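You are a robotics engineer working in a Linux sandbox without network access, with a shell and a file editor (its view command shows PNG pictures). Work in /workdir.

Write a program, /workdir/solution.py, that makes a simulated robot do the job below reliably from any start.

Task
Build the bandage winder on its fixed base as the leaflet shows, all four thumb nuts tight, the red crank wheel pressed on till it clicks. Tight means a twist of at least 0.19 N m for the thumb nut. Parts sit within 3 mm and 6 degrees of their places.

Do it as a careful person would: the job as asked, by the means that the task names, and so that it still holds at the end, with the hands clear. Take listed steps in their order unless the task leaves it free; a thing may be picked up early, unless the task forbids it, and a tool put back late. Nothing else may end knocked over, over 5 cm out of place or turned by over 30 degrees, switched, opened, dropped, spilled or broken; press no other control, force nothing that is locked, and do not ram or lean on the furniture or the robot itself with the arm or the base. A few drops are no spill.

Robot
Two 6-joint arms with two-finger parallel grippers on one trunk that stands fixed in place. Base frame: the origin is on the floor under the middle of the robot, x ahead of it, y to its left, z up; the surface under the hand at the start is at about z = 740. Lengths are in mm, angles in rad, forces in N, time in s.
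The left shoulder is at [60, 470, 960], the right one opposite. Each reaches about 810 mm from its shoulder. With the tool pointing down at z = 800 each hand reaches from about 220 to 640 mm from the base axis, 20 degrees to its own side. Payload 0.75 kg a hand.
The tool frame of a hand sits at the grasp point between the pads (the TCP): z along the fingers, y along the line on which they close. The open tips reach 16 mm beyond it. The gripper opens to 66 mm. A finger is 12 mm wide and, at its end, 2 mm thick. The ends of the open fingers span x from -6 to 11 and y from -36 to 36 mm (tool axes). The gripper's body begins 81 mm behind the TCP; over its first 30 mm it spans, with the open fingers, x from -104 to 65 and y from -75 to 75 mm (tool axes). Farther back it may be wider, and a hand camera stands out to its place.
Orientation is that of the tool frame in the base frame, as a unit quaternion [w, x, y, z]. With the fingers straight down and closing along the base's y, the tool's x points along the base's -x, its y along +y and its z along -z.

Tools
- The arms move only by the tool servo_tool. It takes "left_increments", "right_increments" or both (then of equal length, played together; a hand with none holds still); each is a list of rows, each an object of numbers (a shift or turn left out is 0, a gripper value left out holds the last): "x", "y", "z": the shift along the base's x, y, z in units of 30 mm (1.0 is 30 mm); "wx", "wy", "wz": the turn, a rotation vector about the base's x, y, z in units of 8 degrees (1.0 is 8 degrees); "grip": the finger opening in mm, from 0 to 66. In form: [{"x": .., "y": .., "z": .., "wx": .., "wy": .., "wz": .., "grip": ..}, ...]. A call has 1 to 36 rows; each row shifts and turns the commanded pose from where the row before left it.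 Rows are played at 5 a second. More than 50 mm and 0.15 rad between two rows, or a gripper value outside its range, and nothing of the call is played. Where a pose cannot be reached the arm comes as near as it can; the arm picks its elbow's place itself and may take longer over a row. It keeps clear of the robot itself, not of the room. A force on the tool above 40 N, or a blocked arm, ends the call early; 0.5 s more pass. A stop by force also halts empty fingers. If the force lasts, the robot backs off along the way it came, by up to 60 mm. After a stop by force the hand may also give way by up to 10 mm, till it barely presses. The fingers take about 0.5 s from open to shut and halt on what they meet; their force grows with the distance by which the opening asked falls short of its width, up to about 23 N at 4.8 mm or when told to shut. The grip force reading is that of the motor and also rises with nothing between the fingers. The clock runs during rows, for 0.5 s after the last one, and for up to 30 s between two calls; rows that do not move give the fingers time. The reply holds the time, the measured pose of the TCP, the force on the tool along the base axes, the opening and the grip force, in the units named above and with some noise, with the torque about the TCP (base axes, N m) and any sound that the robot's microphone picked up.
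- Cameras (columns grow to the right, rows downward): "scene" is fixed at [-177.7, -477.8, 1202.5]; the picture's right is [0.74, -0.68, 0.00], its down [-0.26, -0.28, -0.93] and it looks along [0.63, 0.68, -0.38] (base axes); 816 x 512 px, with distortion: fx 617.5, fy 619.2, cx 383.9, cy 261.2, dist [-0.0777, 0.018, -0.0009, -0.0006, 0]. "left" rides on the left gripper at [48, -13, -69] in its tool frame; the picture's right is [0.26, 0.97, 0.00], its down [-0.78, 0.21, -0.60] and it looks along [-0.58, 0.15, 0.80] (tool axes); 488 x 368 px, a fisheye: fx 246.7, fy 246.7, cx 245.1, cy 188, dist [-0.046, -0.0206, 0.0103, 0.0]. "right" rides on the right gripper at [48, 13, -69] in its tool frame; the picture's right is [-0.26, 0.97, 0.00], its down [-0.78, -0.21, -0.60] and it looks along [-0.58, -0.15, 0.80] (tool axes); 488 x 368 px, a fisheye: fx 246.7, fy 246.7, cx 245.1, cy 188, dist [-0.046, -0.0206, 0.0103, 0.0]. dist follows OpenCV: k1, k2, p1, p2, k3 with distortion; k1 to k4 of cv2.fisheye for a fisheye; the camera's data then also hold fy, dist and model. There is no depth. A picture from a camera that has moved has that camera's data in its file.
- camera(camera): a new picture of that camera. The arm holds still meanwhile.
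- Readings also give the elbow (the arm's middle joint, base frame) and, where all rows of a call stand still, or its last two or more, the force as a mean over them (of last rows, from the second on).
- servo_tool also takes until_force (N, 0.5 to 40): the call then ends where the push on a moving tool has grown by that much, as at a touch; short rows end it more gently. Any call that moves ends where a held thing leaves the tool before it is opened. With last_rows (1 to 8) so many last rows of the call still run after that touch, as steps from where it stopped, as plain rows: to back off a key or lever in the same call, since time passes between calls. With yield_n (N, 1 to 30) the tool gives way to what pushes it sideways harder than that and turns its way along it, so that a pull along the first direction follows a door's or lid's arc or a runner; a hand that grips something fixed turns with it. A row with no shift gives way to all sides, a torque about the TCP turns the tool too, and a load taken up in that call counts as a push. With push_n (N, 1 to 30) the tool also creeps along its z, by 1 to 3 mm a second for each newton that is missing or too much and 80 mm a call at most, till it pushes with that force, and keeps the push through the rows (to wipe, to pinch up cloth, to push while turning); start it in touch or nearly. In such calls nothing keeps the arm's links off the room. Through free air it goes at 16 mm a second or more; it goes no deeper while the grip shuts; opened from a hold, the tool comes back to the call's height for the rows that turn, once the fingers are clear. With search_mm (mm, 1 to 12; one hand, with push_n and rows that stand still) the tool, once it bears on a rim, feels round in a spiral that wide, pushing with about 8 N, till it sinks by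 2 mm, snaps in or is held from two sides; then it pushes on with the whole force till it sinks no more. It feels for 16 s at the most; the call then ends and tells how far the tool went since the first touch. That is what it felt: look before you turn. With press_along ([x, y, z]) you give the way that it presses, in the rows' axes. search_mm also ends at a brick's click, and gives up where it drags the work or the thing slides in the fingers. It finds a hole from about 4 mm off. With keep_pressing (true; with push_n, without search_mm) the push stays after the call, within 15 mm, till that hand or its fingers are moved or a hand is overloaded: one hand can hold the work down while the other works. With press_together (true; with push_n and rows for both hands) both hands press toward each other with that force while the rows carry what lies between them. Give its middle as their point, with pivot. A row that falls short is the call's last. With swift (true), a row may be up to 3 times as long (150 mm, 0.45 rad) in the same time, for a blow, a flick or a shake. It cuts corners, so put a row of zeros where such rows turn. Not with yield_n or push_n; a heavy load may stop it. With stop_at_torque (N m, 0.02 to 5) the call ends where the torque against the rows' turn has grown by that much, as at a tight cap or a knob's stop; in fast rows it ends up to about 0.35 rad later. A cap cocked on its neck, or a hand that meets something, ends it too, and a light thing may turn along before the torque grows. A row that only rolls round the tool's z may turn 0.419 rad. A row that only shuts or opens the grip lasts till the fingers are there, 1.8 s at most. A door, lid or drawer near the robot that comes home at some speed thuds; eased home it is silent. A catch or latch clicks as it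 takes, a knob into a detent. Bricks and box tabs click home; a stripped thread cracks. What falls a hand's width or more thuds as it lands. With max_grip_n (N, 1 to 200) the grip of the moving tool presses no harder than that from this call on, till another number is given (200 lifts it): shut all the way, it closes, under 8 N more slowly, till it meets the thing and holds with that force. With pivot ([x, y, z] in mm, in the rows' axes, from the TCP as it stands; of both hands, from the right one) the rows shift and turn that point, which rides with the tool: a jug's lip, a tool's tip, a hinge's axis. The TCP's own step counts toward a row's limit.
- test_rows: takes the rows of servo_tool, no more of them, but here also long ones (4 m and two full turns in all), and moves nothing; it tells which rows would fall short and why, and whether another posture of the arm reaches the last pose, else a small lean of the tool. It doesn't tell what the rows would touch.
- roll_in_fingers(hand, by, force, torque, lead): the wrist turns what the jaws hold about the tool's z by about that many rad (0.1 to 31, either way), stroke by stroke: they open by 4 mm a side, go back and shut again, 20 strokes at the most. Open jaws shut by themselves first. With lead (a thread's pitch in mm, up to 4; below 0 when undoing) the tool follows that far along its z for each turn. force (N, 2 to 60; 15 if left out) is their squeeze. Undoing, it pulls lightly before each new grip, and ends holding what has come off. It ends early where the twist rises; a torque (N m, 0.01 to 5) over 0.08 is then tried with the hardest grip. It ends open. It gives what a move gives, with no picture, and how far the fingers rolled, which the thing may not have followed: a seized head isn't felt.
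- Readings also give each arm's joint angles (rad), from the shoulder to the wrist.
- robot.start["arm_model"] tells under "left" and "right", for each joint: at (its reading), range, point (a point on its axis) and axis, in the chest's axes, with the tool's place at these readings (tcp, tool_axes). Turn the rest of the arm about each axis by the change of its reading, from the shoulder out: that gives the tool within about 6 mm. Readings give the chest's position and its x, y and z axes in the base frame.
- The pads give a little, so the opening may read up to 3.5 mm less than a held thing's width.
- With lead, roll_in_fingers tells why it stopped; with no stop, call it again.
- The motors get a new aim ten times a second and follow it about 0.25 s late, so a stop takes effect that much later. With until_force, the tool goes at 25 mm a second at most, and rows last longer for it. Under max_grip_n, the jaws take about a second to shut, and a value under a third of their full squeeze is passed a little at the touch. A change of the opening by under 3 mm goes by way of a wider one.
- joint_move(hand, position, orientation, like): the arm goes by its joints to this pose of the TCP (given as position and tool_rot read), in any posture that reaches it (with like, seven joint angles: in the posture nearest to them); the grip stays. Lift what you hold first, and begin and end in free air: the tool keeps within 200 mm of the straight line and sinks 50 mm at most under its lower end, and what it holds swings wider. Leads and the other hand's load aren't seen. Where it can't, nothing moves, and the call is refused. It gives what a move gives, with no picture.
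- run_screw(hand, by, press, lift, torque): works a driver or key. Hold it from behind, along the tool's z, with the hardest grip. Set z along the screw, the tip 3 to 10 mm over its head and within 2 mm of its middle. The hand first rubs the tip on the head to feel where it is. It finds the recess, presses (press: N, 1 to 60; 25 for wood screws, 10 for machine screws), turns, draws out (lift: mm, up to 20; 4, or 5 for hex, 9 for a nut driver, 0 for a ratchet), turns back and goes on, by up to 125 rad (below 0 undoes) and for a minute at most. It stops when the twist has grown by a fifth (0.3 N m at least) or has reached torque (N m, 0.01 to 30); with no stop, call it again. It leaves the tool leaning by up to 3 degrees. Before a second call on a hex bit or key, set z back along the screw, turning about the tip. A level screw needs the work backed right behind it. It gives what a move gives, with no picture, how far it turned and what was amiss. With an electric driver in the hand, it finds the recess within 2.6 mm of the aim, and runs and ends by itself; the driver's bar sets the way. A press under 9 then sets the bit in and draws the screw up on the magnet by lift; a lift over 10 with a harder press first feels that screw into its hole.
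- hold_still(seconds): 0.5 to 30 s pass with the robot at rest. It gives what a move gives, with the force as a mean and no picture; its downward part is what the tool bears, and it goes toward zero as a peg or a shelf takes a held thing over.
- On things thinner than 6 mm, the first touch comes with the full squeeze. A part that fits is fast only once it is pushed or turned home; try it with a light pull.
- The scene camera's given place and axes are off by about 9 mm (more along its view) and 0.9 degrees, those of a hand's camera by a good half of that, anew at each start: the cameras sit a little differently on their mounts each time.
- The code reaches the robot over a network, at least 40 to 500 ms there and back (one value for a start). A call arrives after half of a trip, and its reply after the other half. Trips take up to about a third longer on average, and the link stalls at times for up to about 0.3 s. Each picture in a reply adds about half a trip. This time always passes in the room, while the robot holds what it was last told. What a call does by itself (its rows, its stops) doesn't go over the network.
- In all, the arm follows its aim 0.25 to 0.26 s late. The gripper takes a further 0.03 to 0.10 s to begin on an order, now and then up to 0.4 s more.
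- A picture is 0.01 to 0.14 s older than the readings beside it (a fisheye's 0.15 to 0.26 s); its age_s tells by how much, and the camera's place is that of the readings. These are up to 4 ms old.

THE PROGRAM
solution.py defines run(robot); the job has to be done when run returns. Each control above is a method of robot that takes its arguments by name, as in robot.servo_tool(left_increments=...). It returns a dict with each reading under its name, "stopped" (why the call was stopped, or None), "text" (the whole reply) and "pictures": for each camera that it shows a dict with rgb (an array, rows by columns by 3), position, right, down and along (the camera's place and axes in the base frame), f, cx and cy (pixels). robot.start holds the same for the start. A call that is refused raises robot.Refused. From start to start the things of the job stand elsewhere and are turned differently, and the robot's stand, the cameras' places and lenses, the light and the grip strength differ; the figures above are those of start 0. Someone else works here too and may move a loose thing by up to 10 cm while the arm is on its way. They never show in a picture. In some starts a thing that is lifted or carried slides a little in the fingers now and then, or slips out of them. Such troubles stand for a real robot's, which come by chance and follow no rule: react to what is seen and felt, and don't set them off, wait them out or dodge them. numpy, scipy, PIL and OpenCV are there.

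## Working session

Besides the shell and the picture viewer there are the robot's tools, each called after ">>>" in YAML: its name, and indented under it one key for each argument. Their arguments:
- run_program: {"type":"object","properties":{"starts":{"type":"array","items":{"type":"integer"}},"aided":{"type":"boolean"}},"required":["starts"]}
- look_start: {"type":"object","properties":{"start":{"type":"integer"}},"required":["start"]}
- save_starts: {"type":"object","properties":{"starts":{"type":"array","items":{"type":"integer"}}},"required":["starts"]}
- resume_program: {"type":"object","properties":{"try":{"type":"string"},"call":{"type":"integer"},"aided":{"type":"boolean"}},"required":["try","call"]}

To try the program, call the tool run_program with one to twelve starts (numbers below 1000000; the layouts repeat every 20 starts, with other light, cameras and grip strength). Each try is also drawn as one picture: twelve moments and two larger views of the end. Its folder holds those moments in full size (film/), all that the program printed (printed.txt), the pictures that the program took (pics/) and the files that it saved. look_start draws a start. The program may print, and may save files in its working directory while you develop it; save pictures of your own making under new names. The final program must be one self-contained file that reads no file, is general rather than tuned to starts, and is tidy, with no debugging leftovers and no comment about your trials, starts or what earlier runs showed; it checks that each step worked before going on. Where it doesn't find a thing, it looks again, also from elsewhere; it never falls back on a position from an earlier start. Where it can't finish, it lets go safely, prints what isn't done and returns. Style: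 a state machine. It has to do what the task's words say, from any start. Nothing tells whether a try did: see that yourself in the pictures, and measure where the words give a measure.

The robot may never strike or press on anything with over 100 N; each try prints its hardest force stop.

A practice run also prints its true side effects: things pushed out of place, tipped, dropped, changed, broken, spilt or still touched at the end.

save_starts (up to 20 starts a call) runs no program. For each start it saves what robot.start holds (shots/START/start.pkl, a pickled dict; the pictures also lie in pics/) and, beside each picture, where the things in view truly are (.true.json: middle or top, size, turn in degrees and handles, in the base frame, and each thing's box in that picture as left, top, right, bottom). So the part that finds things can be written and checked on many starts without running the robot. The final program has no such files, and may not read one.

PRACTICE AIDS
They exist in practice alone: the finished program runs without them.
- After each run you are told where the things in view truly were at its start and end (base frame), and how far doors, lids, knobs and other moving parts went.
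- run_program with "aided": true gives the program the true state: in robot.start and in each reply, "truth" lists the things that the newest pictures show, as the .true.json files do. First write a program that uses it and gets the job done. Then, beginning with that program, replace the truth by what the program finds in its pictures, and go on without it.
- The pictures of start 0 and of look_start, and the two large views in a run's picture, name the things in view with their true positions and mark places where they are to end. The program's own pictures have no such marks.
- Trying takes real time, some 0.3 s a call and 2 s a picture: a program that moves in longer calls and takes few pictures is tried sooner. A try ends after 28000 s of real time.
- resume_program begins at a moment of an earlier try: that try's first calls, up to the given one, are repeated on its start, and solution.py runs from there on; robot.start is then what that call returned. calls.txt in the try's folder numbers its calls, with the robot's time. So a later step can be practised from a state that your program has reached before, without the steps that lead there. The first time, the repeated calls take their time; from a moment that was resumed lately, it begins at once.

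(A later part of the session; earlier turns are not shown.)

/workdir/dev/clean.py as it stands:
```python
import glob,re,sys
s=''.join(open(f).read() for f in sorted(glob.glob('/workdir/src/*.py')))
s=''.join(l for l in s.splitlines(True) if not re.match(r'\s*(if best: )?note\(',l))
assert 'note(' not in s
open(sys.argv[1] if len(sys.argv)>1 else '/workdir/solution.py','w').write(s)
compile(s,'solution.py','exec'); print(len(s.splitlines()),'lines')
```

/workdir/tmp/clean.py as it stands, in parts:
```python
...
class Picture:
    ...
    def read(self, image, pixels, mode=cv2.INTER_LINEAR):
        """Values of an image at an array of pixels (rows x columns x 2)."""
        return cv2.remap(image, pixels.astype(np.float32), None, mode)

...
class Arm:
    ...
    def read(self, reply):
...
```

```bash
cd /workdir && rm -rf bak/src_025 && cp -r src bak/src_025 && cat src/a_geometry.py src/d_arm.py
```

```text
"""Builds the bandage winder on its fixed base with two soft arms and their hand cameras.

Lengths are in mm.  A pose is a 4 x 4 matrix.  The motors' readings miss the true hand by several
degrees, so every step is steered by fitting solid models of the parts to the hand pictures.
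"""
import contextlib
import functools
import itertools
import re
from collections import namedtuple
from types import SimpleNamespace

import cv2
import numpy as np
from scipy.ndimage import find_objects
from scipy.spatial import ConvexHull
from scipy.spatial.transform import Rotation

# ---------------------------------------------------------------------------------------------
# Poses
# ---------------------------------------------------------------------------------------------
DEG = np.pi / 180


def pose(position=(0, 0, 0), rotation=None):
    T = np.eye(4)
    T[:3, 3] = position
    if rotation is not None:
        T[:3, :3] = rotation
    return T


def shift(x=0.0, y=0.0, z=0.0):
    return pose((x, y, z))


def rotation(vector):
    return cv2.Rodrigues(np.asarray(vector, float))[0]


def rotation_vector(R):
    return Rotation.from_matrix(R[:3, :3]).as_rotvec()


def spin(axis, angles):
    """The turn about an axis by an angle in rad, or one turn for each of many angles."""
    i, j = (("xyz".index(axis) + k) % 3 for k in (1, 2))
    T = np.tile(np.eye(4), np.shape(angles) + (1, 1))
    T[..., i, i] = T[..., j, j] = np.cos(angles)
    T[..., j, i], T[..., i, j] = np.sin(angles), -np.sin(angles)
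    return T


def turn(axis, degrees):
    return spin(axis, np.asarray(degrees) * DEG)


def twist(x):
    """The pose of a small motion: a shift x[:3] and a rotation vector x[3:]."""
    return pose(x[:3], rotation(x[3:6]))


def adjoint(T):
    """Takes a twist in the frame T to the outer frame."""
    R, (x, y, z) = T[:3, :3], T[:3, 3]
    return np.block([[R, np.array([[0, -z, y], [z, 0, -x], [-y, x, 0]]) @ R], [np.zeros((3, 3)), R]])


def inv(T):
    return np.linalg.inv(T)


def apply(T, points):
    """Points moved by a pose, or by each of many poses."""
    return np.asarray(points, float) @ np.swapaxes(T[..., :3, :3], -1, -2) + (T[:3, 3] if T.ndim == 2 else T[..., None, :3, 3])


def gap(A, B):
    """What takes A to B: the shift of the origin and the rotation vector, both in outer axes."""
    return np.r_[B[:3, 3] - A[:3, 3], rotation_vector(B[:3, :3] @ A[:3, :3].T)]


def moved(T, step):
    """The inverse of gap: moved(A, gap(A, B)) is B."""
    return pose(T[:3, 3] + step[:3], rotation(step[3:]) @ T[:3, :3])


def heading(T):
    return np.arctan2(T[1, 0], T[0, 0]) / DEG


def flat(x, y, z, yaw=0.0):
    return shift(x, y, z) @ turn("z", yaw)


def norm(v):
    return float(np.linalg.norm(v))


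def wrap(degrees, period=360.0):
    return (degrees + period / 2) % period - period / 2


def ramp(x, low, high):
    """0 at low, 1 at high."""
    return np.clip((x - low) / (high - low), 0, 1)


def sigmas(mm, degrees):
    """Standard deviations of a twist."""
    return np.r_[np.ones(3) * mm, np.ones(3) * np.asarray(degrees) * DEG]


def on_table(mm, degrees):
    return sigmas((mm, mm, 0), (0, 0, degrees))


DOWN = turn("y", 180)       # the tool pointing down, its camera toward the robot
HALF_TURNS = turn("z", [0, 180])


# ---------------------------------------------------------------------------------------------
# Solid models: unions of convex solids, each of one material
# ---------------------------------------------------------------------------------------------
MATERIALS = ("other", "brown", "label", "steel", "blue", "wood", "brass", "cream", "red", "black",
             "finger", "hole")
MATERIAL = {name: i for i, name in enumerate(MATERIALS)}
GLOSSY = [MATERIAL[name] for name in ("brown", "blue", "wood")]     # these mirror at a glancing angle


class Solid:
    def __init__(self, points, material):
        self.points = np.asarray(points, float)
        self.material = MATERIAL[material]
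        hull = ConvexHull(self.points)
        self.planes = hull.equations[np.unique(hull.equations.round(5) + 0.0, axis=0, return_index=True)[1]]
        edges, faces = [], []
        for i, (corners, neighbours) in enumerate(zip(hull.simplices, hull.neighbors)):
            for k, j in enumerate(neighbours):
                if j > i and hull.equations[i, :3] @ hull.equations[j, :3] < 0.9999:
                    edges.append(np.delete(corners, k))
                    faces.append(hull.equations[[i, j]])
        self.edges, self.faces = np.array(edges), np.array(faces)
        self.triangles = self.points[hull.simplices]

    def skin(self, spacing):
        """Points all over the surface."""
        points = [self.points]
        for corners in self.triangles:
            n = int(np.linalg.norm(corners - np.roll(corners, 1, axis=0), axis=1).max() / spacing) + 1
            points.append(np.array([(i, j, n - i - j) for i in range(n + 1) for j in range(n + 1 - i)]) @ corners / n)
        return np.vstack(points)


def box(xs, ys, zs, material):
    return Solid(list(itertools.product(xs, ys, zs)), material)


def rod(axis, span, radius, material, at=(0, 0), sides=16):
    """A prism along an axis; at is its middle in the two other axes, radius may differ by end."""
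    angles = (np.arange(sides) + 0.5) * 2 * np.pi / sides
    ring = np.c_[np.cos(angles), np.sin(angles)] * 2 / (1 + np.cos(np.pi / sides))
    ends = zip(span, np.ones(2) * radius)
    return Solid(np.vstack([np.insert(ring * r + at, "xyz".index(axis), s, axis=1) for s, r in ends]), material)


class Model:
    def __init__(self, *solids):
        self.solids = solids
        first = np.cumsum([0] + [len(s.points) for s in solids])
        self.points = np.vstack([s.points for s in solids])
        self.edges = np.vstack([s.edges + k for s, k in zip(solids, first)])
        self.faces = np.vstack([s.faces for s in solids])
        self.edge_material = np.concatenate([[s.material] * len(s.edges) for s in solids])
        self.sharp = np.sum(self.faces[:, 0, :3] * self.faces[:, 1, :3], axis=1) < 0.6
        self.middles = np.array([s.points.mean(axis=0) for s in solids])
        self.radii = np.array([np.linalg.norm(s.points - m, axis=1).max() for s, m in zip(solids, self.middles)])
        self.middle = (self.points.min(axis=0) + self.points.max(axis=0)) / 2
        self.radius = np.linalg.norm(self.points - self.middle, axis=1).max()
        self.underside = self.points[:, 2].min()
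        skin = np.vstack([s.skin(7) for s in solids])
        self.skin = skin[np.unique(np.rint(skin / 6), axis=0, return_index=True)[1]]
        self.hull = np.vstack([self.points, self.points[self.edges].mean(axis=1)])
        self.hull = self.hull[np.unique(np.rint(self.hull / 25), axis=0, return_index=True)[1]]

    def cast(self, origin, rays):
        """Distance, material and normal where rays from origin (model axes) first meet the model."""
        depth = np.full(len(rays), np.inf)
        material = np.zeros(len(rays), int)
        normal = np.zeros((len(rays), 3))
        to_middle = self.middles - origin
        near = np.sum(to_middle ** 2, axis=1) - (rays @ to_middle.T) ** 2 < self.radii ** 2
        for solid, chosen in zip(self.solids, near.T):
            index = np.flatnonzero(chosen)
            if not len(index):
                continue
            slope = rays[index] @ solid.planes[:, :3].T
            t = -(solid.planes[:, :3] @ origin + solid.planes[:, 3]) / np.where(slope == 0, 1e-12, slope)
            entering = np.where(slope < 0, t, -np.inf)
            face = entering.argmax(axis=1)
            enter = entering.max(axis=1)
            hit = (enter < np.where(slope >= 0, t, np.inf).min(axis=1)) & (enter > 0) & (enter < depth[index])
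            index = index[hit]
            depth[index], material[index], normal[index] = enter[hit], solid.material, solid.planes[face[hit], :3]
        return depth, material, normal


# ---------------------------------------------------------------------------------------------
# What is believed of all poses: a Kalman filter over a tree of frames
# ---------------------------------------------------------------------------------------------
class Belief:
    """Unknowns of unit scale with their covariance.  Each Frame owns six of them."""

    def __init__(self):
        self.x, self.P, self.stamp = np.zeros(0), np.zeros((0, 0)), 0

    def claim(self):
        count = len(self.x)
        self.x, self.P = np.pad(self.x, (0, 6)), np.pad(self.P, (0, 6))
        self.P[count:, count:] = np.eye(6)
        return slice(count, count + 6)

    def set(self, x):
        self.x = x
        self.stamp += 1

    def forget(self, slots, keep=0.0):
        factor = np.ones(len(self.x))
        factor[slots] = keep
        self.P = self.P * np.outer(factor, factor) + np.diag(1 - factor ** 2)
        self.set(self.x * factor)

    def align(self, a, b):
        """Makes the likeliest change that brings two frames together."""
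        start = self.x
        for _ in range(4):
            slopes = adjoint(inv(shift(*a.T[:3, 3]))) @ (a.slopes() - b.slopes())
            gain = self.P @ slopes.T @ inv(slopes @ self.P @ slopes.T + np.diag(sigmas(0.2, 0.1) ** 2))
            self.set(start + gain @ (gap(a.T, b.T) + slopes @ (self.x - start)))

    def tie(self, a, b, sigma):
        """Takes it as known that two frames coincide, but for a twist of about sigma in the axes of the first."""
        slopes = adjoint(inv(a.T)) @ (a.slopes() - b.slopes())
        gain = self.P @ slopes.T @ inv(slopes @ self.P @ slopes.T + np.diag(sigma ** 2))
        self.P = self.P - gain @ slopes @ self.P
        self.set(self.x + gain @ gap(np.eye(4), inv(a.T) @ b.T))


class Frame:
    """A pose in a parent frame, uncertain by a twist; with a model, it is a body."""

    def __init__(self, belief, model=None):
        self.belief, self.model, self.slots = belief, model, belief.claim()
        self.put(None, np.eye(4))

    def put(self, parent, T, sigma=np.zeros(6), about=None):
        """Sets the pose anew.  The twist acts in the frame about, which is T if left out."""
        self.parent, self.sigma, self.about = parent, sigma, T if about is None else about
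        self.rest, self.stamp = inv(self.about) @ T, None
        self.belief.forget(self.slots)
        return self

    @property
    def offset(self):
        return self.belief.x[self.slots] * self.sigma

    @property
    def local(self):
        return self.about @ twist(self.offset) @ self.rest

    @property
    def T(self):
        if self.stamp != self.belief.stamp:
            self.stamp, self.kept = self.belief.stamp, self.parent.T @ self.local if self.parent else self.local
        return self.kept

    def own_slopes(self):
        return adjoint(self.T @ inv(self.rest))

    def slopes(self):
        """The twist of this frame, about the base frame's origin, for each unknown."""
        slopes = self.parent.slopes() if self.parent else np.zeros((6, len(self.belief.x)))
        slopes[:, self.slots] = self.own_slopes() * self.sigma
        return slopes

    def spread(self):
        """Standard deviations of the origin and of the turn."""
        slopes = adjoint(inv(shift(*self.T[:3, 3]))) @ self.slopes()
        return np.sqrt(np.abs(np.sum(slopes @ self.belief.P * slopes, axis=1)))


# ---------------------------------------------------------------------------------------------
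# The arms
# ---------------------------------------------------------------------------------------------
JOINTS = [0, 1, 3, 4, 5, 6]     # the readings' third angle belongs to no joint
OPEN = 66.0
TRAVEL_LEVEL = TABLE + 135
DECK_FRONT, DECK_TOP = 180.0, 858.0     # the robot's own deck, which a hand has to keep clear of


class Trouble(Exception):
    """A step did not work."""


class Bump(Trouble):
    """The arm was stopped by a force."""


class Chain:
    """The kinematics of an arm about its shoulder, from robot.start["arm_model"].

    Both arms count their angles as the left one does; the joints that are mirrored have even ranges.
    """

    def __init__(self, start, side):
        model = start["arm_model"][side]
        at, self.limits = np.array(model["at"])[JOINTS], np.array(model["range"])[JOINTS]
        _, shoulder, elbow, _, wrist, _ = np.array(model["point"])[JOINTS]
        self.shoulder = shift(*shoulder + start["chest position"])
        self.upper, self.fore, self.hand = norm(elbow - shoulder), norm(wrist - elbow), norm(model["tcp"] - wrist)
        out, _, up = apply(spin("z", -at[0] * model["axis"][0][2]), elbow - shoulder)
        self.lean = np.arctan2(out, up) - at[1]

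    def frames(self, q):
        """The frame after each joint, and the tool's; q may hold many postures."""
        waist = spin("z", -q[..., 0])
        upper = waist @ spin("y", q[..., 1] + self.lean)
        fore = upper @ shift(z=self.upper) @ spin("y", q[..., 2] - self.lean - np.pi / 2)
        rolled = fore @ shift(x=self.fore) @ spin("x", -q[..., 3])
        bent = rolled @ spin("y", q[..., 4])
        tool = bent @ shift(x=self.hand) @ spin("x", -q[..., 5]) @ turn("y", 90)
        return waist, upper, fore, rolled, bent, tool

    def forward(self, q):
        return self.frames(q)[-1]

    def weight(self, q):
        """How the height of the arm's weight changes with each joint."""
        _, _, elbow, wrist, _, tool = self.frames(q[..., None, :] + np.vstack([np.zeros(6), 0.001 * np.eye(6)]))
        heights = (0.5 * elbow + 1.05 * wrist + 0.45 * tool)[..., 2, 3]
        return (heights[..., 1:] - heights[..., :1]) / 0.001

    def screws(self, q):
        """The tool's twist about the shoulder for each joint."""
        return np.array([sign * adjoint(T)[:, axis] for T, sign, axis
                         in zip(self.frames(q), (-1, 1, 1, -1, 1, -1), (5, 4, 4, 3, 4, 5))]).T

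    def inverse(self, T, least_bend=0.0):
        """Joint angles for one or many poses; a wrist out of reach is drawn in."""
        x, y, z = np.moveaxis(T[..., :3, 3] - self.hand * T[..., :3, 2], -1, 0)
        cosine = (x * x + y * y + z * z - self.upper ** 2 - self.fore ** 2) / (2 * self.upper * self.fore)
        bend = np.arccos(np.clip(cosine, -1, np.cos(least_bend)))
        lean = np.arctan2(np.hypot(x, y), z) - np.arctan2(self.fore * np.sin(bend), self.upper + self.fore * np.cos(bend))
        waist = -np.arctan2(y, x)
        R = spin("y", np.pi / 2 - lean - bend) @ spin("z", waist) @ T @ turn("y", -90)
        return np.stack([waist, lean - self.lean, bend + self.lean, -np.arctan2(R[..., 1, 0], -R[..., 2, 0]),
                         np.arccos(np.clip(R[..., 0, 0], -1, 1)), -np.arctan2(R[..., 0, 1], R[..., 0, 2])], axis=-1)


class Links(Frame):
    """The end of a chain whose joints each read wrong by an unknown angle."""

    def __init__(self, base, chain, sigma):
        super().__init__(base.belief)
        self.put(base, np.eye(4), sigma)
        self.chain, self.q = chain, np.zeros(6)

    @property
    def local(self):
        return self.chain.forward(self.q + self.offset)

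    def own_slopes(self):
        return adjoint(self.parent.T) @ self.chain.screws(self.q + self.offset)


class Arm:
    """An arm that is steered by true poses of its hand.

    Friction lets each joint trail its command by a band that grows with its load, so commands lead
    by that much.  They also make up for the sag of the joints under the arm's weight.
    """

    BAND = np.array([2.2, 8.3, 6.0, 1.7, 2.6, 2.6]) / 1000
    BINDING = np.array([0.0, 7.0, 0.0, 0.0, 0.0, 0.0]) / 1000 / 500
    SAG = np.array([0.0, 15.5, 7.5, 44.0, 15.0, 0.0]) / 1000 / 500
    RESERVE = np.array([0.04, 0.04, 0.04, 0.04, 0.04, 0.13])       # kept from the ends of the joints' ranges
    LEAST_BEND = 0.4

    def __init__(self, robot, belief, side):
        self.robot, self.belief, self.side = robot, belief, side
        self.chain = Chain(robot.start, side)
        self.base = Frame(belief).put(None, self.chain.shoulder, sigmas(7, 0.6))
        self.links = Links(self.base, self.chain, np.array([0.02, 0.03, 0.04, 0.04, 0.04, 0.1]))
        self.flange = Frame(belief).put(self.links, np.eye(4), sigmas(2.5, 0.7))
        self.hand = Frame(belief).put(self.flange, np.eye(4), sigmas(0.7, 0.15))
        self.camera = Frame(belief)
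        self.body = Frame(belief, GRIPPER[side]).put(self.hand, np.eye(4))
        self.fingers = [Frame(belief, FINGERS[s]) for s in BOTH]
        self.load, self.last_view, self.clicked, self.wall = None, None, False, np.inf
        self.read(robot.start)
        self.command = self.q
        self.mount_camera(robot.start["pictures"][side])

    def read(self, reply):
        w, x, y, z = reply[self.side + "_tool_rot"]
        self.reading = pose(reply[self.side + "_position"], Rotation.from_quat([x, y, z, w]).as_matrix())
        self.links.q = self.chain.inverse(inv(self.chain.shoulder) @ self.reading)
        self.width, self.reply = reply[self.side + "_gripper_width"], reply
        self.force, self.torque = np.array(reply[self.side + "_wrist_force"]), np.array(reply[self.side + "_ft_torque"])
        for sound in re.findall("snap|click|pop", reply.get("heard") or ""):
            self.clicked = sound != "pop"
        for finger, s in zip(self.fingers, BOTH):
            finger.put(self.hand, shift(y=s * self.width / 2))

    def mount_camera(self, data):
        """Finds how the camera sits on the hand from the fingers in its picture."""
        axes = Rotation.from_matrix(np.array([data["right"], data["down"], data["along"]]).T).as_matrix()
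        given, belief, results = inv(self.reading) @ pose(data["position"], axes), Belief(), []
        blades = [Frame(belief, Model(FINGERS[s].solids[0])).put(None, shift(y=s * self.width / 2)) for s in BOTH]
        picture = Picture(data, Frame(belief))
        picture.valid[250:] = False
        for guess in [np.zeros(3), *np.diag((4, 4, 8)), *np.diag((-4, -4, -8))]:
            picture.camera.put(None, given @ shift(*guess), sigmas(5, 0.4))
            fit = Fit(picture, blades, blades)
            results.append((sum(map(fit.match, blades)), picture.T))
        self.camera.put(self.hand, max(results, key=lambda result: result[0])[1])

    def snap(self):
        """A picture.  The calibration's local error is forgotten as the posture changes."""
        if self.last_view is not None:
            self.belief.forget(self.hand.slots, 0.98 * np.exp(-norm(self.q - self.last_view) ** 2 / 0.25))
        self.last_view = self.q
        return Picture(self.robot.camera(camera=self.side)["pictures"][self.side], self.camera)

    @property
    def q(self):
        return self.links.q

    @property
    def T(self):
        return self.hand.T

    def poses(self, q):
        return self.base.T @ self.chain.forward(q + self.links.offset) @ self.flange.local @ self.hand.local

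    def joints(self, T):
        least_bend = self.LEAST_BEND - 0.1 + max(self.links.offset[2], 0)
        T = inv(self.base.T) @ T @ inv(self.flange.local @ self.hand.local)
        return self.chain.inverse(T, least_bend) - self.links.offset

    def strain(self, T):
        """How awkward poses are: 0 is easy, and infinite is out of reach."""
        q = self.joints(T)
        bend = q[..., 2] - self.chain.lean + min(self.links.offset[2], 0)
        low, high = self.chain.limits.T - (np.minimum(self.links.offset, 0), np.maximum(self.links.offset, 0))
        room = np.min(np.minimum(q - low, high - q) - self.RESERVE, axis=-1)
        possible = (bend > self.LEAST_BEND) & (room > 0) & (q[..., 4] > 0.17) & (np.abs(q[..., 3]) < 1.7)
        near = possible & ((T[..., 0, 3] < DECK_FRONT + 230) | (T[..., 1, 3] > self.wall - 250))
        x, y, z = np.moveaxis(apply(self.chain.shoulder @ self.chain.forward(q[near]), self.body.model.hull), -1, 0)
        clear = np.full(bend.shape, np.inf)
        clear[near] = np.minimum(np.maximum(x - DECK_FRONT, z - DECK_TOP), self.wall - 20 - y).min(axis=-1)
        terms = ramp(bend, 0.8, self.LEAST_BEND), ramp(q[..., 4], 0.6, 0.17), ramp(room, 0.26, 0), ramp(clear, 30, 6)
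        return np.where(possible & (clear > 6), 2 * np.sum(np.square(terms), axis=0), np.inf)

    def send(self, commands, grip=None, **options):
        """Plays joint commands as rows, once the fingers have gone to the opening grip."""
        joints = np.vstack([self.command, commands])
        poses = self.chain.forward(joints + self.SAG * self.chain.weight(joints))
        rows = [] if grip is None else [dict(grip=float(np.clip(grip, 0, OPEN)))]
        for a, b in zip(poses, poses[1:]):
            step = gap(a, b)
            parts = int(max(norm(step[:3]) / 49, norm(step[3:]) / 0.148)) + 1
            rows += [dict(zip(("x", "y", "z", "wx", "wy", "wz"), (step / parts / sigmas(30, 8)).tolist())) for _ in range(parts)]
        self.command = joints[-1]
        for first in range(0, len(rows), 36):
            self.read(self.robot.servo_tool(**{self.side + "_increments": rows[first:first + 36]}, **options))
            if self.reply["stopped"]:
                self.command = self.q - self.SAG * self.chain.weight(self.q)
                raise (Bump if "force" in self.reply["stopped"] else Trouble)(f"the {self.side} arm {self.reply['stopped']}")

    def band(self, q):
        return self.BAND + self.BINDING * np.abs(self.chain.weight(q))

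    def lag(self):
        return np.clip(self.command - self.q, -self.band(self.q), self.band(self.q))

    def lead(self, path):
        """The commands that take the joints along a path."""
        commands, last = [], self.q
        lag = self.lag()
        for q, band in zip(path, self.band(path)):
            moving = np.abs(q - last) > 0.0006
            lag, last = np.where(moving, np.sign(q - last) * band, lag), np.where(moving, q, last)
            commands.append(last + lag)
        return commands, lag

    def push(self, path, rest=2, grip=None, **options):
        """Moves along joint angles that may lie beyond what the hand touches."""
        commands, lag = self.lead(path)
        self.send(commands + commands[-1:] * rest, grip, **options)
        return lag

    def press(self, T, step):
        """Moves toward a pose that lies beyond a touch.  A stop by force is no trouble then."""
        with contextlib.suppress(Bump):
            self.push(self.line(T, step))

    def follow(self, path, rest=3, grip=None):
        """Moves through free air, and learns from where the joints come to rest."""
        before, lag = self.q, self.push(path, rest, grip)
        lag = np.where(np.abs(self.q - before) > 0.002, lag, self.lag())
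        self.command = self.command + 0.4 * (self.q + lag - self.command)

    def line(self, T, step=20.0, start=None):
        """Joint angles along the straight way to a pose, easing in and out."""
        start = self.T if start is None else start
        way = gap(start, T)
        count = int(1.5 * max(norm(way[:3]) / step, norm(way[3:]) / (0.005 * step))) + 1
        return self.joints(np.array([moved(start, way * share) for share in easing(count)]))

    def arc(self, start, end, step=40.0):
        """Joint angles that run evenly from one posture to another, easing in and out."""
        poses = self.chain.forward(np.linspace(start, end, 6))
        steps = np.array([gap(a, b) for a, b in zip(poses, poses[1:])])
        count = 7.5 * max(np.linalg.norm(steps[:, :3], axis=1).max() / step, np.linalg.norm(steps[:, 3:], axis=1).max() / 0.14)
        return start + easing(int(count) + 1)[:, None] * (end - start)

    def points(self, opening):
        """Points all over the hand, in its own axes."""
        fingers = [points + (0, s * opening / 2, 0) for s in BOTH for points in (FINGERS[s].solids[0].skin(9), FINGERS[s].skin[::5])]
        rail = self.body.model.solids[0].skin(12)
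        return np.vstack([self.body.model.skin[::9], rail[rail[:, 2] > rail[:, 2].max() - 0.1], *fingers])

    def travel(self, T, grip=None):
        """Moves the hand up, over all things on the table, and down to a pose."""
        points = self.points(OPEN)[::5]
        if self.load:
            points = np.vstack([points, apply(self.load.local, self.load.model.points)])

        def raised(poses):
            poses = np.array(poses)
            poses[:, 2, 3] += np.maximum(TRAVEL_LEVEL - apply(poses, points)[..., 2].min(axis=1), 0)
            return poses

        start, end = raised([self.T, T])
        across = self.joints(raised(self.poses(self.arc(self.joints(start), self.joints(end)))))
        self.follow(np.vstack([self.line(start, 30), across, self.line(T, 25, end)]), grip=grip)

    def move(self, T, step=12.0):
        self.follow(self.line(T, step), rest=2)

    def settle(self, T):
        """Moves on while friction leaves the hand well off a pose."""
        for _ in range(3):
            if norm((T - self.T)[:3, 3]) > 2.8:
                self.move(T, 6)

    def grip(self, opening):
        self.send([self.command], opening)


def easing(count):
    shares = np.arange(1, count + 1) / count
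    return shares ** 2 * (3 - 2 * shares)
```

```bash
cd /workdir && cat src/c_vision.py
```

```text
# ---------------------------------------------------------------------------------------------
# Pictures and the fitting of models to them
# ---------------------------------------------------------------------------------------------
def disc(radius):
    return cv2.getStructuringElement(cv2.MORPH_ELLIPSE, (2 * radius + 1,) * 2)


class Picture:
    """A fisheye picture, white-balanced on the table.  camera is the Frame that it was taken from."""

    def __init__(self, data, camera):
        self.camera = camera
        self.focal = np.array([data["f"], data["fy"]])
        self.centre = np.array([data["cx"], data["cy"]])
        self.dist = np.asarray(data["dist"], float)
        rgb = cv2.GaussianBlur(data["rgb"].astype(np.float32), (0, 0), 0.6)
        grey = rgb.mean(axis=2)
        pale = np.ptp(rgb, axis=2) < 0.28 * rgb.max(axis=2)
        low, high = np.percentile(grey[pale & (grey > 0.4 * np.percentile(grey, 97))], [25, 75])
        self.rgb = rgb / np.median(rgb[pale & (grey >= low) & (grey <= high)], axis=0)
        rows, columns = np.indices(grey.shape)
        self.valid = np.hypot(columns - self.centre[0], rows - self.centre[1]) < 0.965 * self.focal[0]
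        self.valid[:2] = self.valid[-2:] = self.valid[:, :2] = self.valid[:, -2:] = False
        self.likeness = self.classify()

    @property
    def T(self):
        return self.camera.T

    def classify(self):
        """For each material, how much each pixel looks like it (0 to 1)."""
        rgb = cv2.GaussianBlur(self.rgb, (0, 0), 0.6) + 0.03
        red, blue = np.log(rgb[..., 0] / rgb[..., 1]), np.log(rgb[..., 2] / rgb[..., 1])
        light = rgb[..., 1]
        warm = red - blue
        grey = ramp(np.hypot(red, blue), 0.28, 0.14)
        timber = ramp(warm, 0.25, 0.5) * ramp(red + 0.38 * blue, -0.03, 0.05) * ramp(red + blue, 0.45, 0.25)
        maps = dict(
            brown=timber * ramp(light, 1.0, 0.8),
            label=ramp(blue, -0.08, -0.16) * ramp(red, 0.2, 0.12) * ramp(light, 0.6, 0.8),
            steel=ramp(warm, 0.55, 0.3) * ramp(red, -0.45, -0.25) * ramp(light, 0.1, 0.2) * ramp(light, 1.05, 0.65),
            blue=ramp(warm, -0.14, -0.34) * ramp(blue, 0.04, 0.1),
            wood=timber * (0.55 * ramp(light, 0.05, 0.1) + 0.45 * ramp(light, 0.35, 0.55)),
            brass=np.maximum(ramp(blue, -0.3, -0.55) * ramp(red + 0.38 * blue, 0.06, -0.03), ramp(blue, -0.48, -0.6) * ramp(red, 0.8, 0.6)),
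            cream=ramp(warm, 0.03, 0.08) * ramp(warm, 0.35, 0.25) * (0.55 * ramp(light, 0.2, 0.3) + 0.45 * ramp(light, 0.95, 1.2)),
            red=ramp(red, 0.5, 0.85) * ramp(blue, -0.45, -0.25),
            black=grey * ramp(light, 0.6, 0.42),
            finger=grey * ramp(light, 0.55, 0.36))
        anything = np.ones_like(light)
        return np.stack([maps.get(name, anything) for name in MATERIALS]).astype(np.float32)

    def like(self, material):
        return self.likeness[MATERIAL[material]]

    def distort(self, angle):
        return angle * (1 + np.polyval(np.r_[self.dist[::-1], 0], angle ** 2))

    def project(self, points):
        """Pixels of points given in the camera's axes."""
        radius = np.hypot(points[:, 0], points[:, 1]) + 1e-9
        angle = np.minimum(np.arctan2(radius, points[:, 2]), 1.4)
        return self.centre + self.focal * points[:, :2] * (self.distort(angle) / radius)[:, None]

    def pixels(self, points):
        return self.project(apply(inv(self.T), np.atleast_2d(points)))

    def rays(self, pixels):
        """Unit directions, in the base frame, of pixels."""
        xy = (np.atleast_2d(pixels) - self.centre) / self.focal
        radius = np.hypot(xy[:, 0], xy[:, 1]) + 1e-9
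        angle = radius.copy()
        for _ in range(5):
            angle *= radius / self.distort(angle)
        return np.c_[xy * (np.sin(angle) / radius)[:, None], np.cos(angle)] @ self.T[:3, :3].T

    def on_level(self, pixels, z):
        rays = self.rays(pixels)
        return self.T[:3, 3] + rays * ((z - self.T[2, 3]) / np.minimum(rays[:, 2], -0.02))[:, None]

    def read(self, image, pixels, mode=cv2.INTER_LINEAR):
        """Values of an image at an array of pixels (rows x columns x 2)."""
        return cv2.remap(image, pixels.astype(np.float32), None, mode)

    def inside(self, pixels):
        column = np.clip(np.rint(pixels[..., 0]).astype(int), 0, self.valid.shape[1] - 1)
        row = np.clip(np.rint(pixels[..., 1]).astype(int), 0, self.valid.shape[0] - 1)
        return self.valid[row, column]

    def render(self, bodies, pixels):
        """Distance, body number, material and normal of what the models show at pixels."""
        rays = self.rays(pixels)
        depth, owner = np.full(len(rays), np.inf), np.full(len(rays), -1)
        material, normal = np.zeros(len(rays), int), np.zeros((len(rays), 3))
        for number, body in enumerate(bodies):
            R, to_middle = body.T[:3, :3], apply(body.T, body.model.middle) - self.T[:3, 3]
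            if not np.any(to_middle @ to_middle - (rays @ to_middle) ** 2 < body.model.radius ** 2):
                continue
            d, m, n = body.model.cast(apply(inv(body.T), self.T[:3, 3]), rays @ R)
            front = d < depth
            depth[front], owner[front], material[front], normal[front] = d[front], number, m[front], n[front] @ R.T
        return depth, owner, material, normal

    def cover(self, bodies, margin):
        """The pixels that bodies take up, widened by margin pixels."""
        mask = np.zeros(self.valid.shape, np.uint8)
        for body in bodies:
            for solid in body.model.solids:
                ends = solid.points[solid.edges]
                points = apply(inv(self.T) @ body.T, np.vstack([solid.points, ends.mean(axis=1)]))
                if points[:, 2].max() > 0:
                    cv2.fillConvexPoly(mask, cv2.convexHull(np.rint(self.project(points)).astype(np.int32)), 1)
        return cv2.dilate(mask, disc(margin)) > 0


class Outline:
    """Points along the visible edges of a body in a picture, and where the picture has them."""

    def __init__(self, picture, body, others, spacing=4.0):
        self.picture, self.body = picture, body
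        model, to_camera = body.model, inv(picture.T) @ body.T
        facing = model.faces @ np.r_[inv(to_camera)[:3, 3], 1] > 0
        shown = np.flatnonzero((facing[:, 0] != facing[:, 1]) | (facing[:, 0] & model.sharp))
        corners = picture.project(apply(to_camera, model.points))
        lengths = np.linalg.norm(np.diff(corners[model.edges[shown]], axis=1)[:, 0], axis=1)
        counts = np.where(lengths > 1, np.maximum(np.rint(lengths / spacing), 1), 0).astype(int)
        edge = np.repeat(shown, counts)
        along = (np.arange(len(edge)) - np.repeat(np.cumsum(counts) - counts, counts) + 0.5) / np.repeat(counts, counts)
        a, b = model.points[model.edges[edge, 0]], model.points[model.edges[edge, 1]]
        points = a + (b - a) * along[:, None]
        seen = apply(to_camera, points)
        pixels = picture.project(seen)
        tangent = picture.project(apply(to_camera, points + (b - a) * 1e-3)) - pixels
        normals = tangent[:, ::-1] * [1, -1] / (np.linalg.norm(tangent, axis=1)[:, None] + 1e-12)
        distance = np.linalg.norm(seen, axis=1)

        sides = np.vstack([pixels - 0.7 * normals, pixels + 0.7 * normals]).reshape(-1, 2)
        rendered = picture.render([body] + [other for other in others if other is not body], sides)
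        depth, owner, material, normal = (np.stack(np.split(values, 2)) for values in rendered)
        own = (owner == 0) & (np.abs(depth - distance) < 4 + 0.03 * distance) & (material == model.edge_material[edge])
        hidden = np.any((owner != 0) & (depth < distance - 3), axis=0)
        differs = (material[0] != material[1]) | (np.sum(normal[0] * normal[1], axis=1) < 0.6)
        differs &= np.any(material != MATERIAL["finger"], axis=0)
        glancing = np.abs(np.sum(normal * picture.rays(pixels), axis=2)) < 0.25
        material[glancing & np.isin(material, GLOSSY)] = MATERIAL["other"]
        differs &= np.any(material != MATERIAL["other"], axis=0)
        keep = own.any(axis=0) & ~hidden & differs & picture.inside(pixels) & (seen[:, 2] > 5)
        self.points, self.pixels, self.normals = points[keep], pixels[keep], normals[keep]
        self.edge, self.along, self.sides = edge[keep], along[keep], material[:, keep]
        self.target, self.weight = self.pixels, np.zeros(keep.sum())

    def search(self, reach):
        """Looks up to reach pixels across each edge for the step between its two materials."""
        picture, count = self.picture, len(self.points)
        if not count:
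            return self
        offsets = np.arange(-2 * int(reach) - 5, 2 * int(reach) + 6) / 2
        line = self.pixels[:, None] + offsets[None, :, None] * self.normals[:, None]
        tangent = (self.normals[:, ::-1] * [1, -1])[:, None]
        colours = sum(picture.read(picture.rgb, line + k * tangent) for k in (-1, 0, 1)) / 3
        slope = np.zeros(line.shape[:2])
        slope[:, 1:-1] = np.linalg.norm(colours[:, 2:] - colours[:, :-2], axis=2)
        likeness = {m: picture.read(picture.likeness[m], line) for m in np.unique(self.sides)}
        looks = np.array([[likeness[m][i] for i, m in enumerate(side)] for side in self.sides])
        shaded = 0.7 * ramp(colours.mean(axis=2), 0.3, 0.15)
        looks = np.maximum(looks, shaded * (self.sides[0] == self.sides[1])[:, None])
        vague = np.isin(self.sides, [MATERIAL["other"], MATERIAL["hole"]])[:, :, None]
        telling = np.where(self.sides[::-1] == MATERIAL["steel"], 0.65, 0.85)[:, :, None]
        looks = np.where(vague, 1 - telling * looks[::-1], looks)
        agreement = looks[0][:, :-10] * looks[1][:, 10:]
        middle = slope[:, 5:-5]
        peak = (middle >= slope[:, 4:-6]) & (middle >= slope[:, 6:-4])
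        valid = picture.inside(line)
        contrast = middle / np.clip(0.2 + 1.3 * colours[:, 5:-5].mean(axis=2), 0, 1)
        score = peak * agreement * np.minimum(contrast, 0.25) * valid[:, :-10] * valid[:, 10:]
        best = np.argmax(score * np.exp(-0.7 * (offsets[5:-5] / reach) ** 2), axis=1)
        rows = np.arange(count)
        before, at, after = (slope[rows, best + 5 + k] for k in (-1, 0, 1))
        fine = 0.25 * (after - before) / np.maximum(2 * at - before - after, 1e-6)
        self.target = self.pixels + (offsets[best + 5] + np.clip(fine, -0.25, 0.25))[:, None] * self.normals
        crease = self.sides[0] == self.sides[1]
        self.weight = ramp(score[rows, best], 0.008, 0.05) * np.where(crease, 0.6 * (reach < 5), 1.0)
        return self

    def misses(self):
        """Pixels by which the edge points miss what was found, for the poses as they are now."""
        pixels = self.picture.project(apply(inv(self.picture.T) @ self.body.T, self.points))
        return np.sum((pixels - self.target) * self.normals, axis=1)

    def slopes(self):
        """How the misses change with a twist of the body in its own frame."""
        to_camera = inv(self.picture.T) @ self.body.T
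        seen = apply(to_camera, self.points)
        pixels = self.picture.project(seen)
        by_shift = np.array([np.sum((self.picture.project(seen + 0.01 * axis) - pixels) * self.normals, axis=1)
                             for axis in to_camera[:3, :3].T]).T / 0.01
        return np.c_[by_shift, np.cross(self.points, by_shift)]

    def chain(self):
        """That twist for each unknown of the belief."""
        return adjoint(inv(self.body.T)) @ (self.body.slopes() - self.picture.camera.slopes())

    def doubt(self):
        """Pixels by which the edges may lie off where they are believed to be."""
        if not len(self.points):
            return 0.0
        slopes, chain = self.slopes(), self.chain()
        return float(np.sqrt(np.mean(np.sum(slopes @ (chain @ self.body.belief.P @ chain.T) * slopes, axis=1))))

    @property
    def hits(self):
        return (self.weight > 0.3) & (np.abs(self.misses()) < 1.2)

    def share(self, unseen):
        """The share of the edges that were found, among those that tell most about the least sure axis.

        unseen is what an axis counts for that no edge tells about.
        """
        if not len(self.points):
            return 0.0
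        telling = self.slopes()[:, :3] ** 2
        telling /= telling.sum(axis=1)[:, None]
        return float(np.min((self.hits @ telling[:, :2] + 0.5 * unseen) / (telling[:, :2].sum(axis=0) + 0.5)))


class Fit:
    """Changes the belief till the outlines of bodies lie on the edges in a picture.

    It has to be closed with keep() or undo().
    """

    EDGE_SIGMA = 1.5
    MODEL_SIGMA = sigmas(0.15, 0.1)

    def __init__(self, picture, bodies, hiding, widest=24):
        self.picture = picture
        self.belief = belief = picture.camera.belief
        self.start, self.prior = belief.x, inv(belief.P)
        self.information = self.prior
        outlines = [Outline(picture, body, hiding) for body in bodies]
        reaches = {o.body: np.clip(3 * o.doubt(), 4, widest) for o in outlines if len(o.points) > 5}
        outlines = [o for o in outlines if o.body in reaches]
        while outlines:
            for outline in outlines:
                outline.search(round(reaches[outline.body]))
            chains = [outline.chain() for outline in outlines]
            for part in (2, 3, 5):
                self.step(outlines, chains, [max(reaches[o.body] / part, 0.5) for o in outlines])
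            if max(reaches.values()) <= 2:
                break
            reaches = {body: max(0.6 * reach, 2) for body, reach in reaches.items()}
            outlines = [Outline(picture, body, hiding) for body in reaches]
        self.outlines = {outline.body: outline for outline in outlines}

    def share(self, body, unseen=1.0):
        return self.outlines[body].share(unseen) if body in self.outlines else 0.0

    def match(self, body):
        """The share of all edges of a body that were found."""
        return float(np.mean(self.outlines[body].hits)) if body in self.outlines and len(self.outlines[body].points) else 0.0

    def evidence(self, body):
        """Edge points that were found speak for the pose of a body, and the others against it."""
        return (self.match(body) - 0.45) * len(self.outlines[body].points) if body in self.outlines else -99.0

    def step(self, outlines, chains, scales):
        self.information, pull = self.prior.copy(), self.prior @ (self.belief.x - self.start)
        for outline, chain, scale in zip(outlines, chains, scales):
            misses, slopes = outline.misses(), outline.slopes()
            weight = outline.weight / (1 + (misses / scale) ** 2) ** 2 / max(self.EDGE_SIGMA, scale) ** 2
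            own = slopes.T @ (slopes * weight[:, None])
            trust = inv(np.eye(6) + own * self.MODEL_SIGMA ** 2)
            self.information += chain.T @ (trust @ own) @ chain
            pull += chain.T @ (trust @ (slopes.T @ (weight * misses)))
        self.belief.set(self.belief.x - np.linalg.solve(self.information, pull))

    def keep(self):
        P = inv(self.information)
        self.belief.P = (P + P.T) / 2

    def undo(self):
        self.belief.set(self.start)
```

```bash
cd /workdir && python dev/clean.py tmp/clean_sol.py && cat > tmp/unused.py <<'E'
import ast,collections,sys,re
src=open(sys.argv[1]).read(); t=ast.parse(src)
loads=collections.Counter()
for n in ast.walk(t):
    if isinstance(n,ast.Name) and isinstance(n.ctx,ast.Load): loads[n.id]+=1
    if isinstance(n,ast.Attribute) and isinstance(n.ctx,ast.Load): loads['.'+n.attr]+=1
    if isinstance(n,ast.Constant) and isinstance(n.value,str): loads['"'+n.value]+=1
for n in t.body:
    if isinstance(n,(ast.FunctionDef,ast.ClassDef)) and not loads[n.name]: print('top',n.name)
    if isinstance(n,(ast.Import,ast.ImportFrom)):
        for a in n.names:
            if not loads[a.asname or a.name]: print('import',a.name)
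    if isinstance(n,ast.Assign):
        for x in ast.walk(n):
            if isinstance(x,ast.Name) and isinstance(x.ctx,ast.Store) and not loads[x.id]: print('const',x.id)
    if isinstance(n,ast.ClassDef):
        for m in n.body:
            if isinstance(m,ast.FunctionDef) and not m.name.startswith('__') and not loads['.'+m.name] and not loads['"'+m.name]: print('method',n.name,m.name)
            if isinstance(m,ast.Assign):
                for x in m.targets:
                    if not loads['.'+x.id]: print('classconst',x.id)
for n in ast.walk(t):
    if isinstance(n,ast.Attribute) and isinstance(n.ctx,ast.Store) and not loads['.'+n.attr]: print('attr',n.attr,n.lineno)
    if isinstance(n,ast.FunctionDef):
        st={x.id for x in ast.walk(n) if isinstance(x,ast.Name) and isinstance(x.ctx,ast.Store)}|{a.arg for a in n.args.args}
        ld={x.id for x in ast.walk(n) if isinstance(x,ast.Name) and isinstance(x.ctx,ast.Load)}
        for v in st-ld-{'_','self'}: print('local',n.name,v)
for m in re.finditer(r'namedtuple\("(\w+)", "([^"]+)"',src):
    for f in m[2].split():
        print('field',m[1],f,loads['.'+f]) if loads['.'+f]<1 else 0
print('longest line',max(map(len,src.splitlines())), sum(len(l)>130 for l in src.splitlines()))
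E
python tmp/unused.py tmp/clean_sol.py; grep -n "\.share\b" tmp/clean_sol.py | cut -c1-140; grep -n "\.edge\b\|\.along\b\|\.reading\b" tmp/clean_sol.py | cut -c1-140
```

```text
2117 lines
method Frame spread
const NUT_HEIGHT
method Picture on_level
attr edge 549
attr along 549
attr force 802
attr torque 802
longest line 147 23
656:        return self.outlines[body].share(unseen) if body in self.outlines else 0.0
1131:            better, seen = fit.share(self.trial) > 0.55 and fit.match(self.trial) > plain + 0.08, self.trial.local
1195:            results.append((0.75 * fit.match(part) + 0.25 * fit.share(part) - 0.003 * abs(swing), part.local))
1345:            share, evidence, T = fit.share(part, 1 - strictness), fit.evidence(part), part.T
549:        self.edge, self.along, self.sides = edge[keep], along[keep], material[:, keep]
799:        self.reading = pose(reply[self.side + "_position"], Rotation.from_quat([x, y, z, w]).as_matrix())
800:        self.links.q = self.chain.inverse(inv(self.chain.shoulder) @ self.reading)
811:        given, belief, results = inv(self.reading) @ pose(data["position"], axes), Belief(), []
```

```bash
cd /workdir && cat > tmp/tw.py <<'E'
import re,glob,numpy as np
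for f in sorted(glob.glob('runs/019_*/notes.txt')+glob.glob('runs/020_*/notes.txt')):
    out=[]; gf=[]; cur=None
    for l in open(f):
        if ' width ' in l: gf.append(float(l.split()[-1]))
        if 'STATE run_down' in l: cur=[]; steps=[]; out.append(cur)
        elif '    step' in l and cur is not None: steps.append(float(re.findall(r'-?\d+\.?\d*',l)[-1]))
        elif '  stroke' in l and cur is not None:
            if steps: cur.append(('True' in l,steps))
            steps=[]
    r=[]
    for c in out:
        free=[x for s,st in c if not s for x in st[1:]]
        peak=[max(st) for s,st in c if s]
        if peak: r.append('%.2f-%.2f'%(max(peak),np.median(free) if free else np.nan))
    print(f[5:16],'grip',np.median(gf),r)
E
python tmp/tw.py
```

```text
019_start28 grip 23.95 ['0.36-0.10', '0.48-0.06', '0.55-0.08', '0.46-0.04']
019_start29 grip 33.0 ['0.52-0.10', '0.69-0.06', '0.63-0.06', '0.53-0.04']
019_start30 grip 33.0 ['0.66-0.15', '0.57-0.04', '0.66-0.04', '0.53-0.04']
019_start31 grip 30.15 ['0.57-0.08', '0.47-0.05', '0.60-0.07', '0.52-0.04', '0.52-nan']
019_start32 grip 33.0 ['0.57-0.08', '0.62-0.06', '0.56-0.06', '0.58-0.05']
019_start33 grip 33.1 ['0.65-0.10', '0.60-0.05', '0.67-0.05']
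019_start34 grip 33.0 []
019_start35 grip 33.150000000000006 ['0.66-0.08', '0.61-0.06', '0.66-0.09', '0.62-0.04']
019_start36 grip 30.0 ['0.69-0.08', '0.60-nan', '0.56-0.05', '0.69-0.05', '0.56-0.05']
019_start37 grip 30.0 []
019_start38 grip 27.9 ['0.58-0.08', '0.53-0.04', '0.48-0.04', '0.49-0.04']
019_start39 grip 23.95 ['0.52-0.11', '0.60-0.05', '0.53-0.03', '0.48-0.05']
020_start47 grip 27.8 ['0.62-0.10', '0.46-0.05', '0.51-0.04', '0.52-0.03']
020_start48 grip 29.9 ['0.41-0.08', '0.69-0.08', '0.62-0.07', '0.52-0.04']
020_start52 grip 29.1 ['0.55-0.08', '0.62-0.07', '0.49-0.06', '0.49-0.04']
020_start53 grip 33.0 ['0.61-0.08', '0.58-0.05', '0.56-0.04', '0.51-0.05']
020_start54 grip 22.0 ['0.42-0.08', '0.40-0.04', '0.50-0.04', '0.40-0.05']
020_start57 grip 32.9 ['0.65-0.08', '0.74-0.05', '0.47-0.05', '0.63-0.04']
```

```bash
cd /workdir && cat > tmp/tw2.py <<'E'
import re,glob,numpy as np
rows=[]
for f in sorted(glob.glob('runs/0*_*/notes.txt')):
    gf=[]; cur=None; out=[]
    for l in open(f):
        if ' width ' in l:
            try: gf.append(float(l.split()[-1]))
            except: pass
        if 'STATE run_down' in l: cur=[]; steps=[]; out.append(cur)
        elif '    step' in l and cur is not None: steps.append(float(re.findall(r'-?\d+\.?\d*',l)[-1]))
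        elif '  stroke' in l and cur is not None:
            cur.append(('True' in l,steps or [float(re.findall(r'-?\d+\.?\d*',l)[-1])]))
            steps=[]
    for c in out:
        if len(c)>=3 and all(s for s,_ in c[-3:]):
            free=[st[-1] for s,st in c if not s]
            rows.append((np.median(gf),f[5:16],np.median(free) if free else np.nan,[max(st) for s,st in c[-3:]],[max(st) for s,st in c[:-3] if s]))
print(len(rows))
rows.sort(key=lambda r:max(r[3])-np.nan_to_num(r[2]))
for r in rows[:15]: print(r)
print('weak'); 
for r in sorted(rows,key=lambda r:r[0])[:12]: print(r)
print('min of peaks',sorted(min(r[3]) for r in rows)[:15])
print('early slips',sorted(x for r in rows for x in r[4]))
E
python tmp/tw2.py
```

```text
92
(np.float64(31.0), '018_start7/', np.float64(0.51), [0.55, 0.47, 0.52], [])
(np.float64(26.1), '018_start4/', np.float64(0.14), [0.36, 0.37, 0.33], [])
(np.float64(23.95), '019_start28', np.float64(0.12), [0.36, 0.27, 0.29], [])
(np.float64(29.9), '020_start48', np.float64(0.13), [0.36, 0.41, 0.4], [])
(np.float64(20.0), '018_start6/', np.float64(0.07), [0.37, 0.33, 0.36], [])
(np.float64(20.0), '018_start6/', np.float64(0.09), [0.41, 0.35, 0.29], [])
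(np.float64(22.0), '020_start54', np.float64(0.1), [0.42, 0.36, 0.36], [])
(np.float64(20.1), '018_start11', np.float64(0.01), [0.31, 0.33, 0.22], [])
(np.float64(20.0), '018_start6/', np.float64(0.12), [0.36, 0.38, 0.44], [])
(np.float64(22.0), '020_start54', np.float64(0.07), [0.25, 0.4, 0.36], [])
(np.float64(20.0), '021_start6/', np.float64(0.11), [0.38, 0.4, 0.45], [])
(np.float64(20.1), '018_start11', np.float64(0.12), [0.47, 0.39, 0.42], [])
(np.float64(20.0), '018_start6/', np.float64(0.05), [0.4, 0.4, 0.36], [])
(np.float64(23.95), '019_start28', np.float64(0.11), [0.45, 0.37, 0.48], [])
(np.float64(23.95), '019_start39', np.float64(0.15), [0.52, 0.44, 0.47], [])
weak
(np.float64(20.0), '018_start6/', np.float64(0.07), [0.37, 0.33, 0.36], [])
(np.float64(20.0), '018_start6/', np.float64(0.09), [0.41, 0.35, 0.29], [])
(np.float64(20.0), '018_start6/', np.float64(0.12), [0.36, 0.38, 0.44], [])
(np.float64(20.0), '021_start6/', np.float64(0.11), [0.38, 0.4, 0.45], [])
(np.float64(20.0), '018_start6/', np.float64(0.05), [0.4, 0.4, 0.36], [])
(np.float64(20.1), '018_start11', np.float64(0.01), [0.31, 0.33, 0.22], [])
(np.float64(20.1), '018_start11', np.float64(0.12), [0.47, 0.39, 0.42], [])
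(np.float64(20.1), '018_start11', np.float64(0.11), [0.5, 0.31, 0.31], [])
(np.float64(21.2), '018_start10', np.float64(0.02), [0.37, 0.42, 0.3], [])
(np.float64(21.2), '018_start10', nan, [0.4, 0.3, 0.3], [])
(np.float64(21.2), '018_start10', np.float64(0.05), [0.5, 0.34, 0.39], [])
(np.float64(22.0), '020_start54', np.float64(0.1), [0.42, 0.36, 0.36], [])
min of peaks [0.22, 0.23, 0.25, 0.25, 0.27, 0.27, 0.28, 0.29, 0.3, 0.3, 0.3, 0.3, 0.31, 0.31, 0.33]
early slips [0.09]
```

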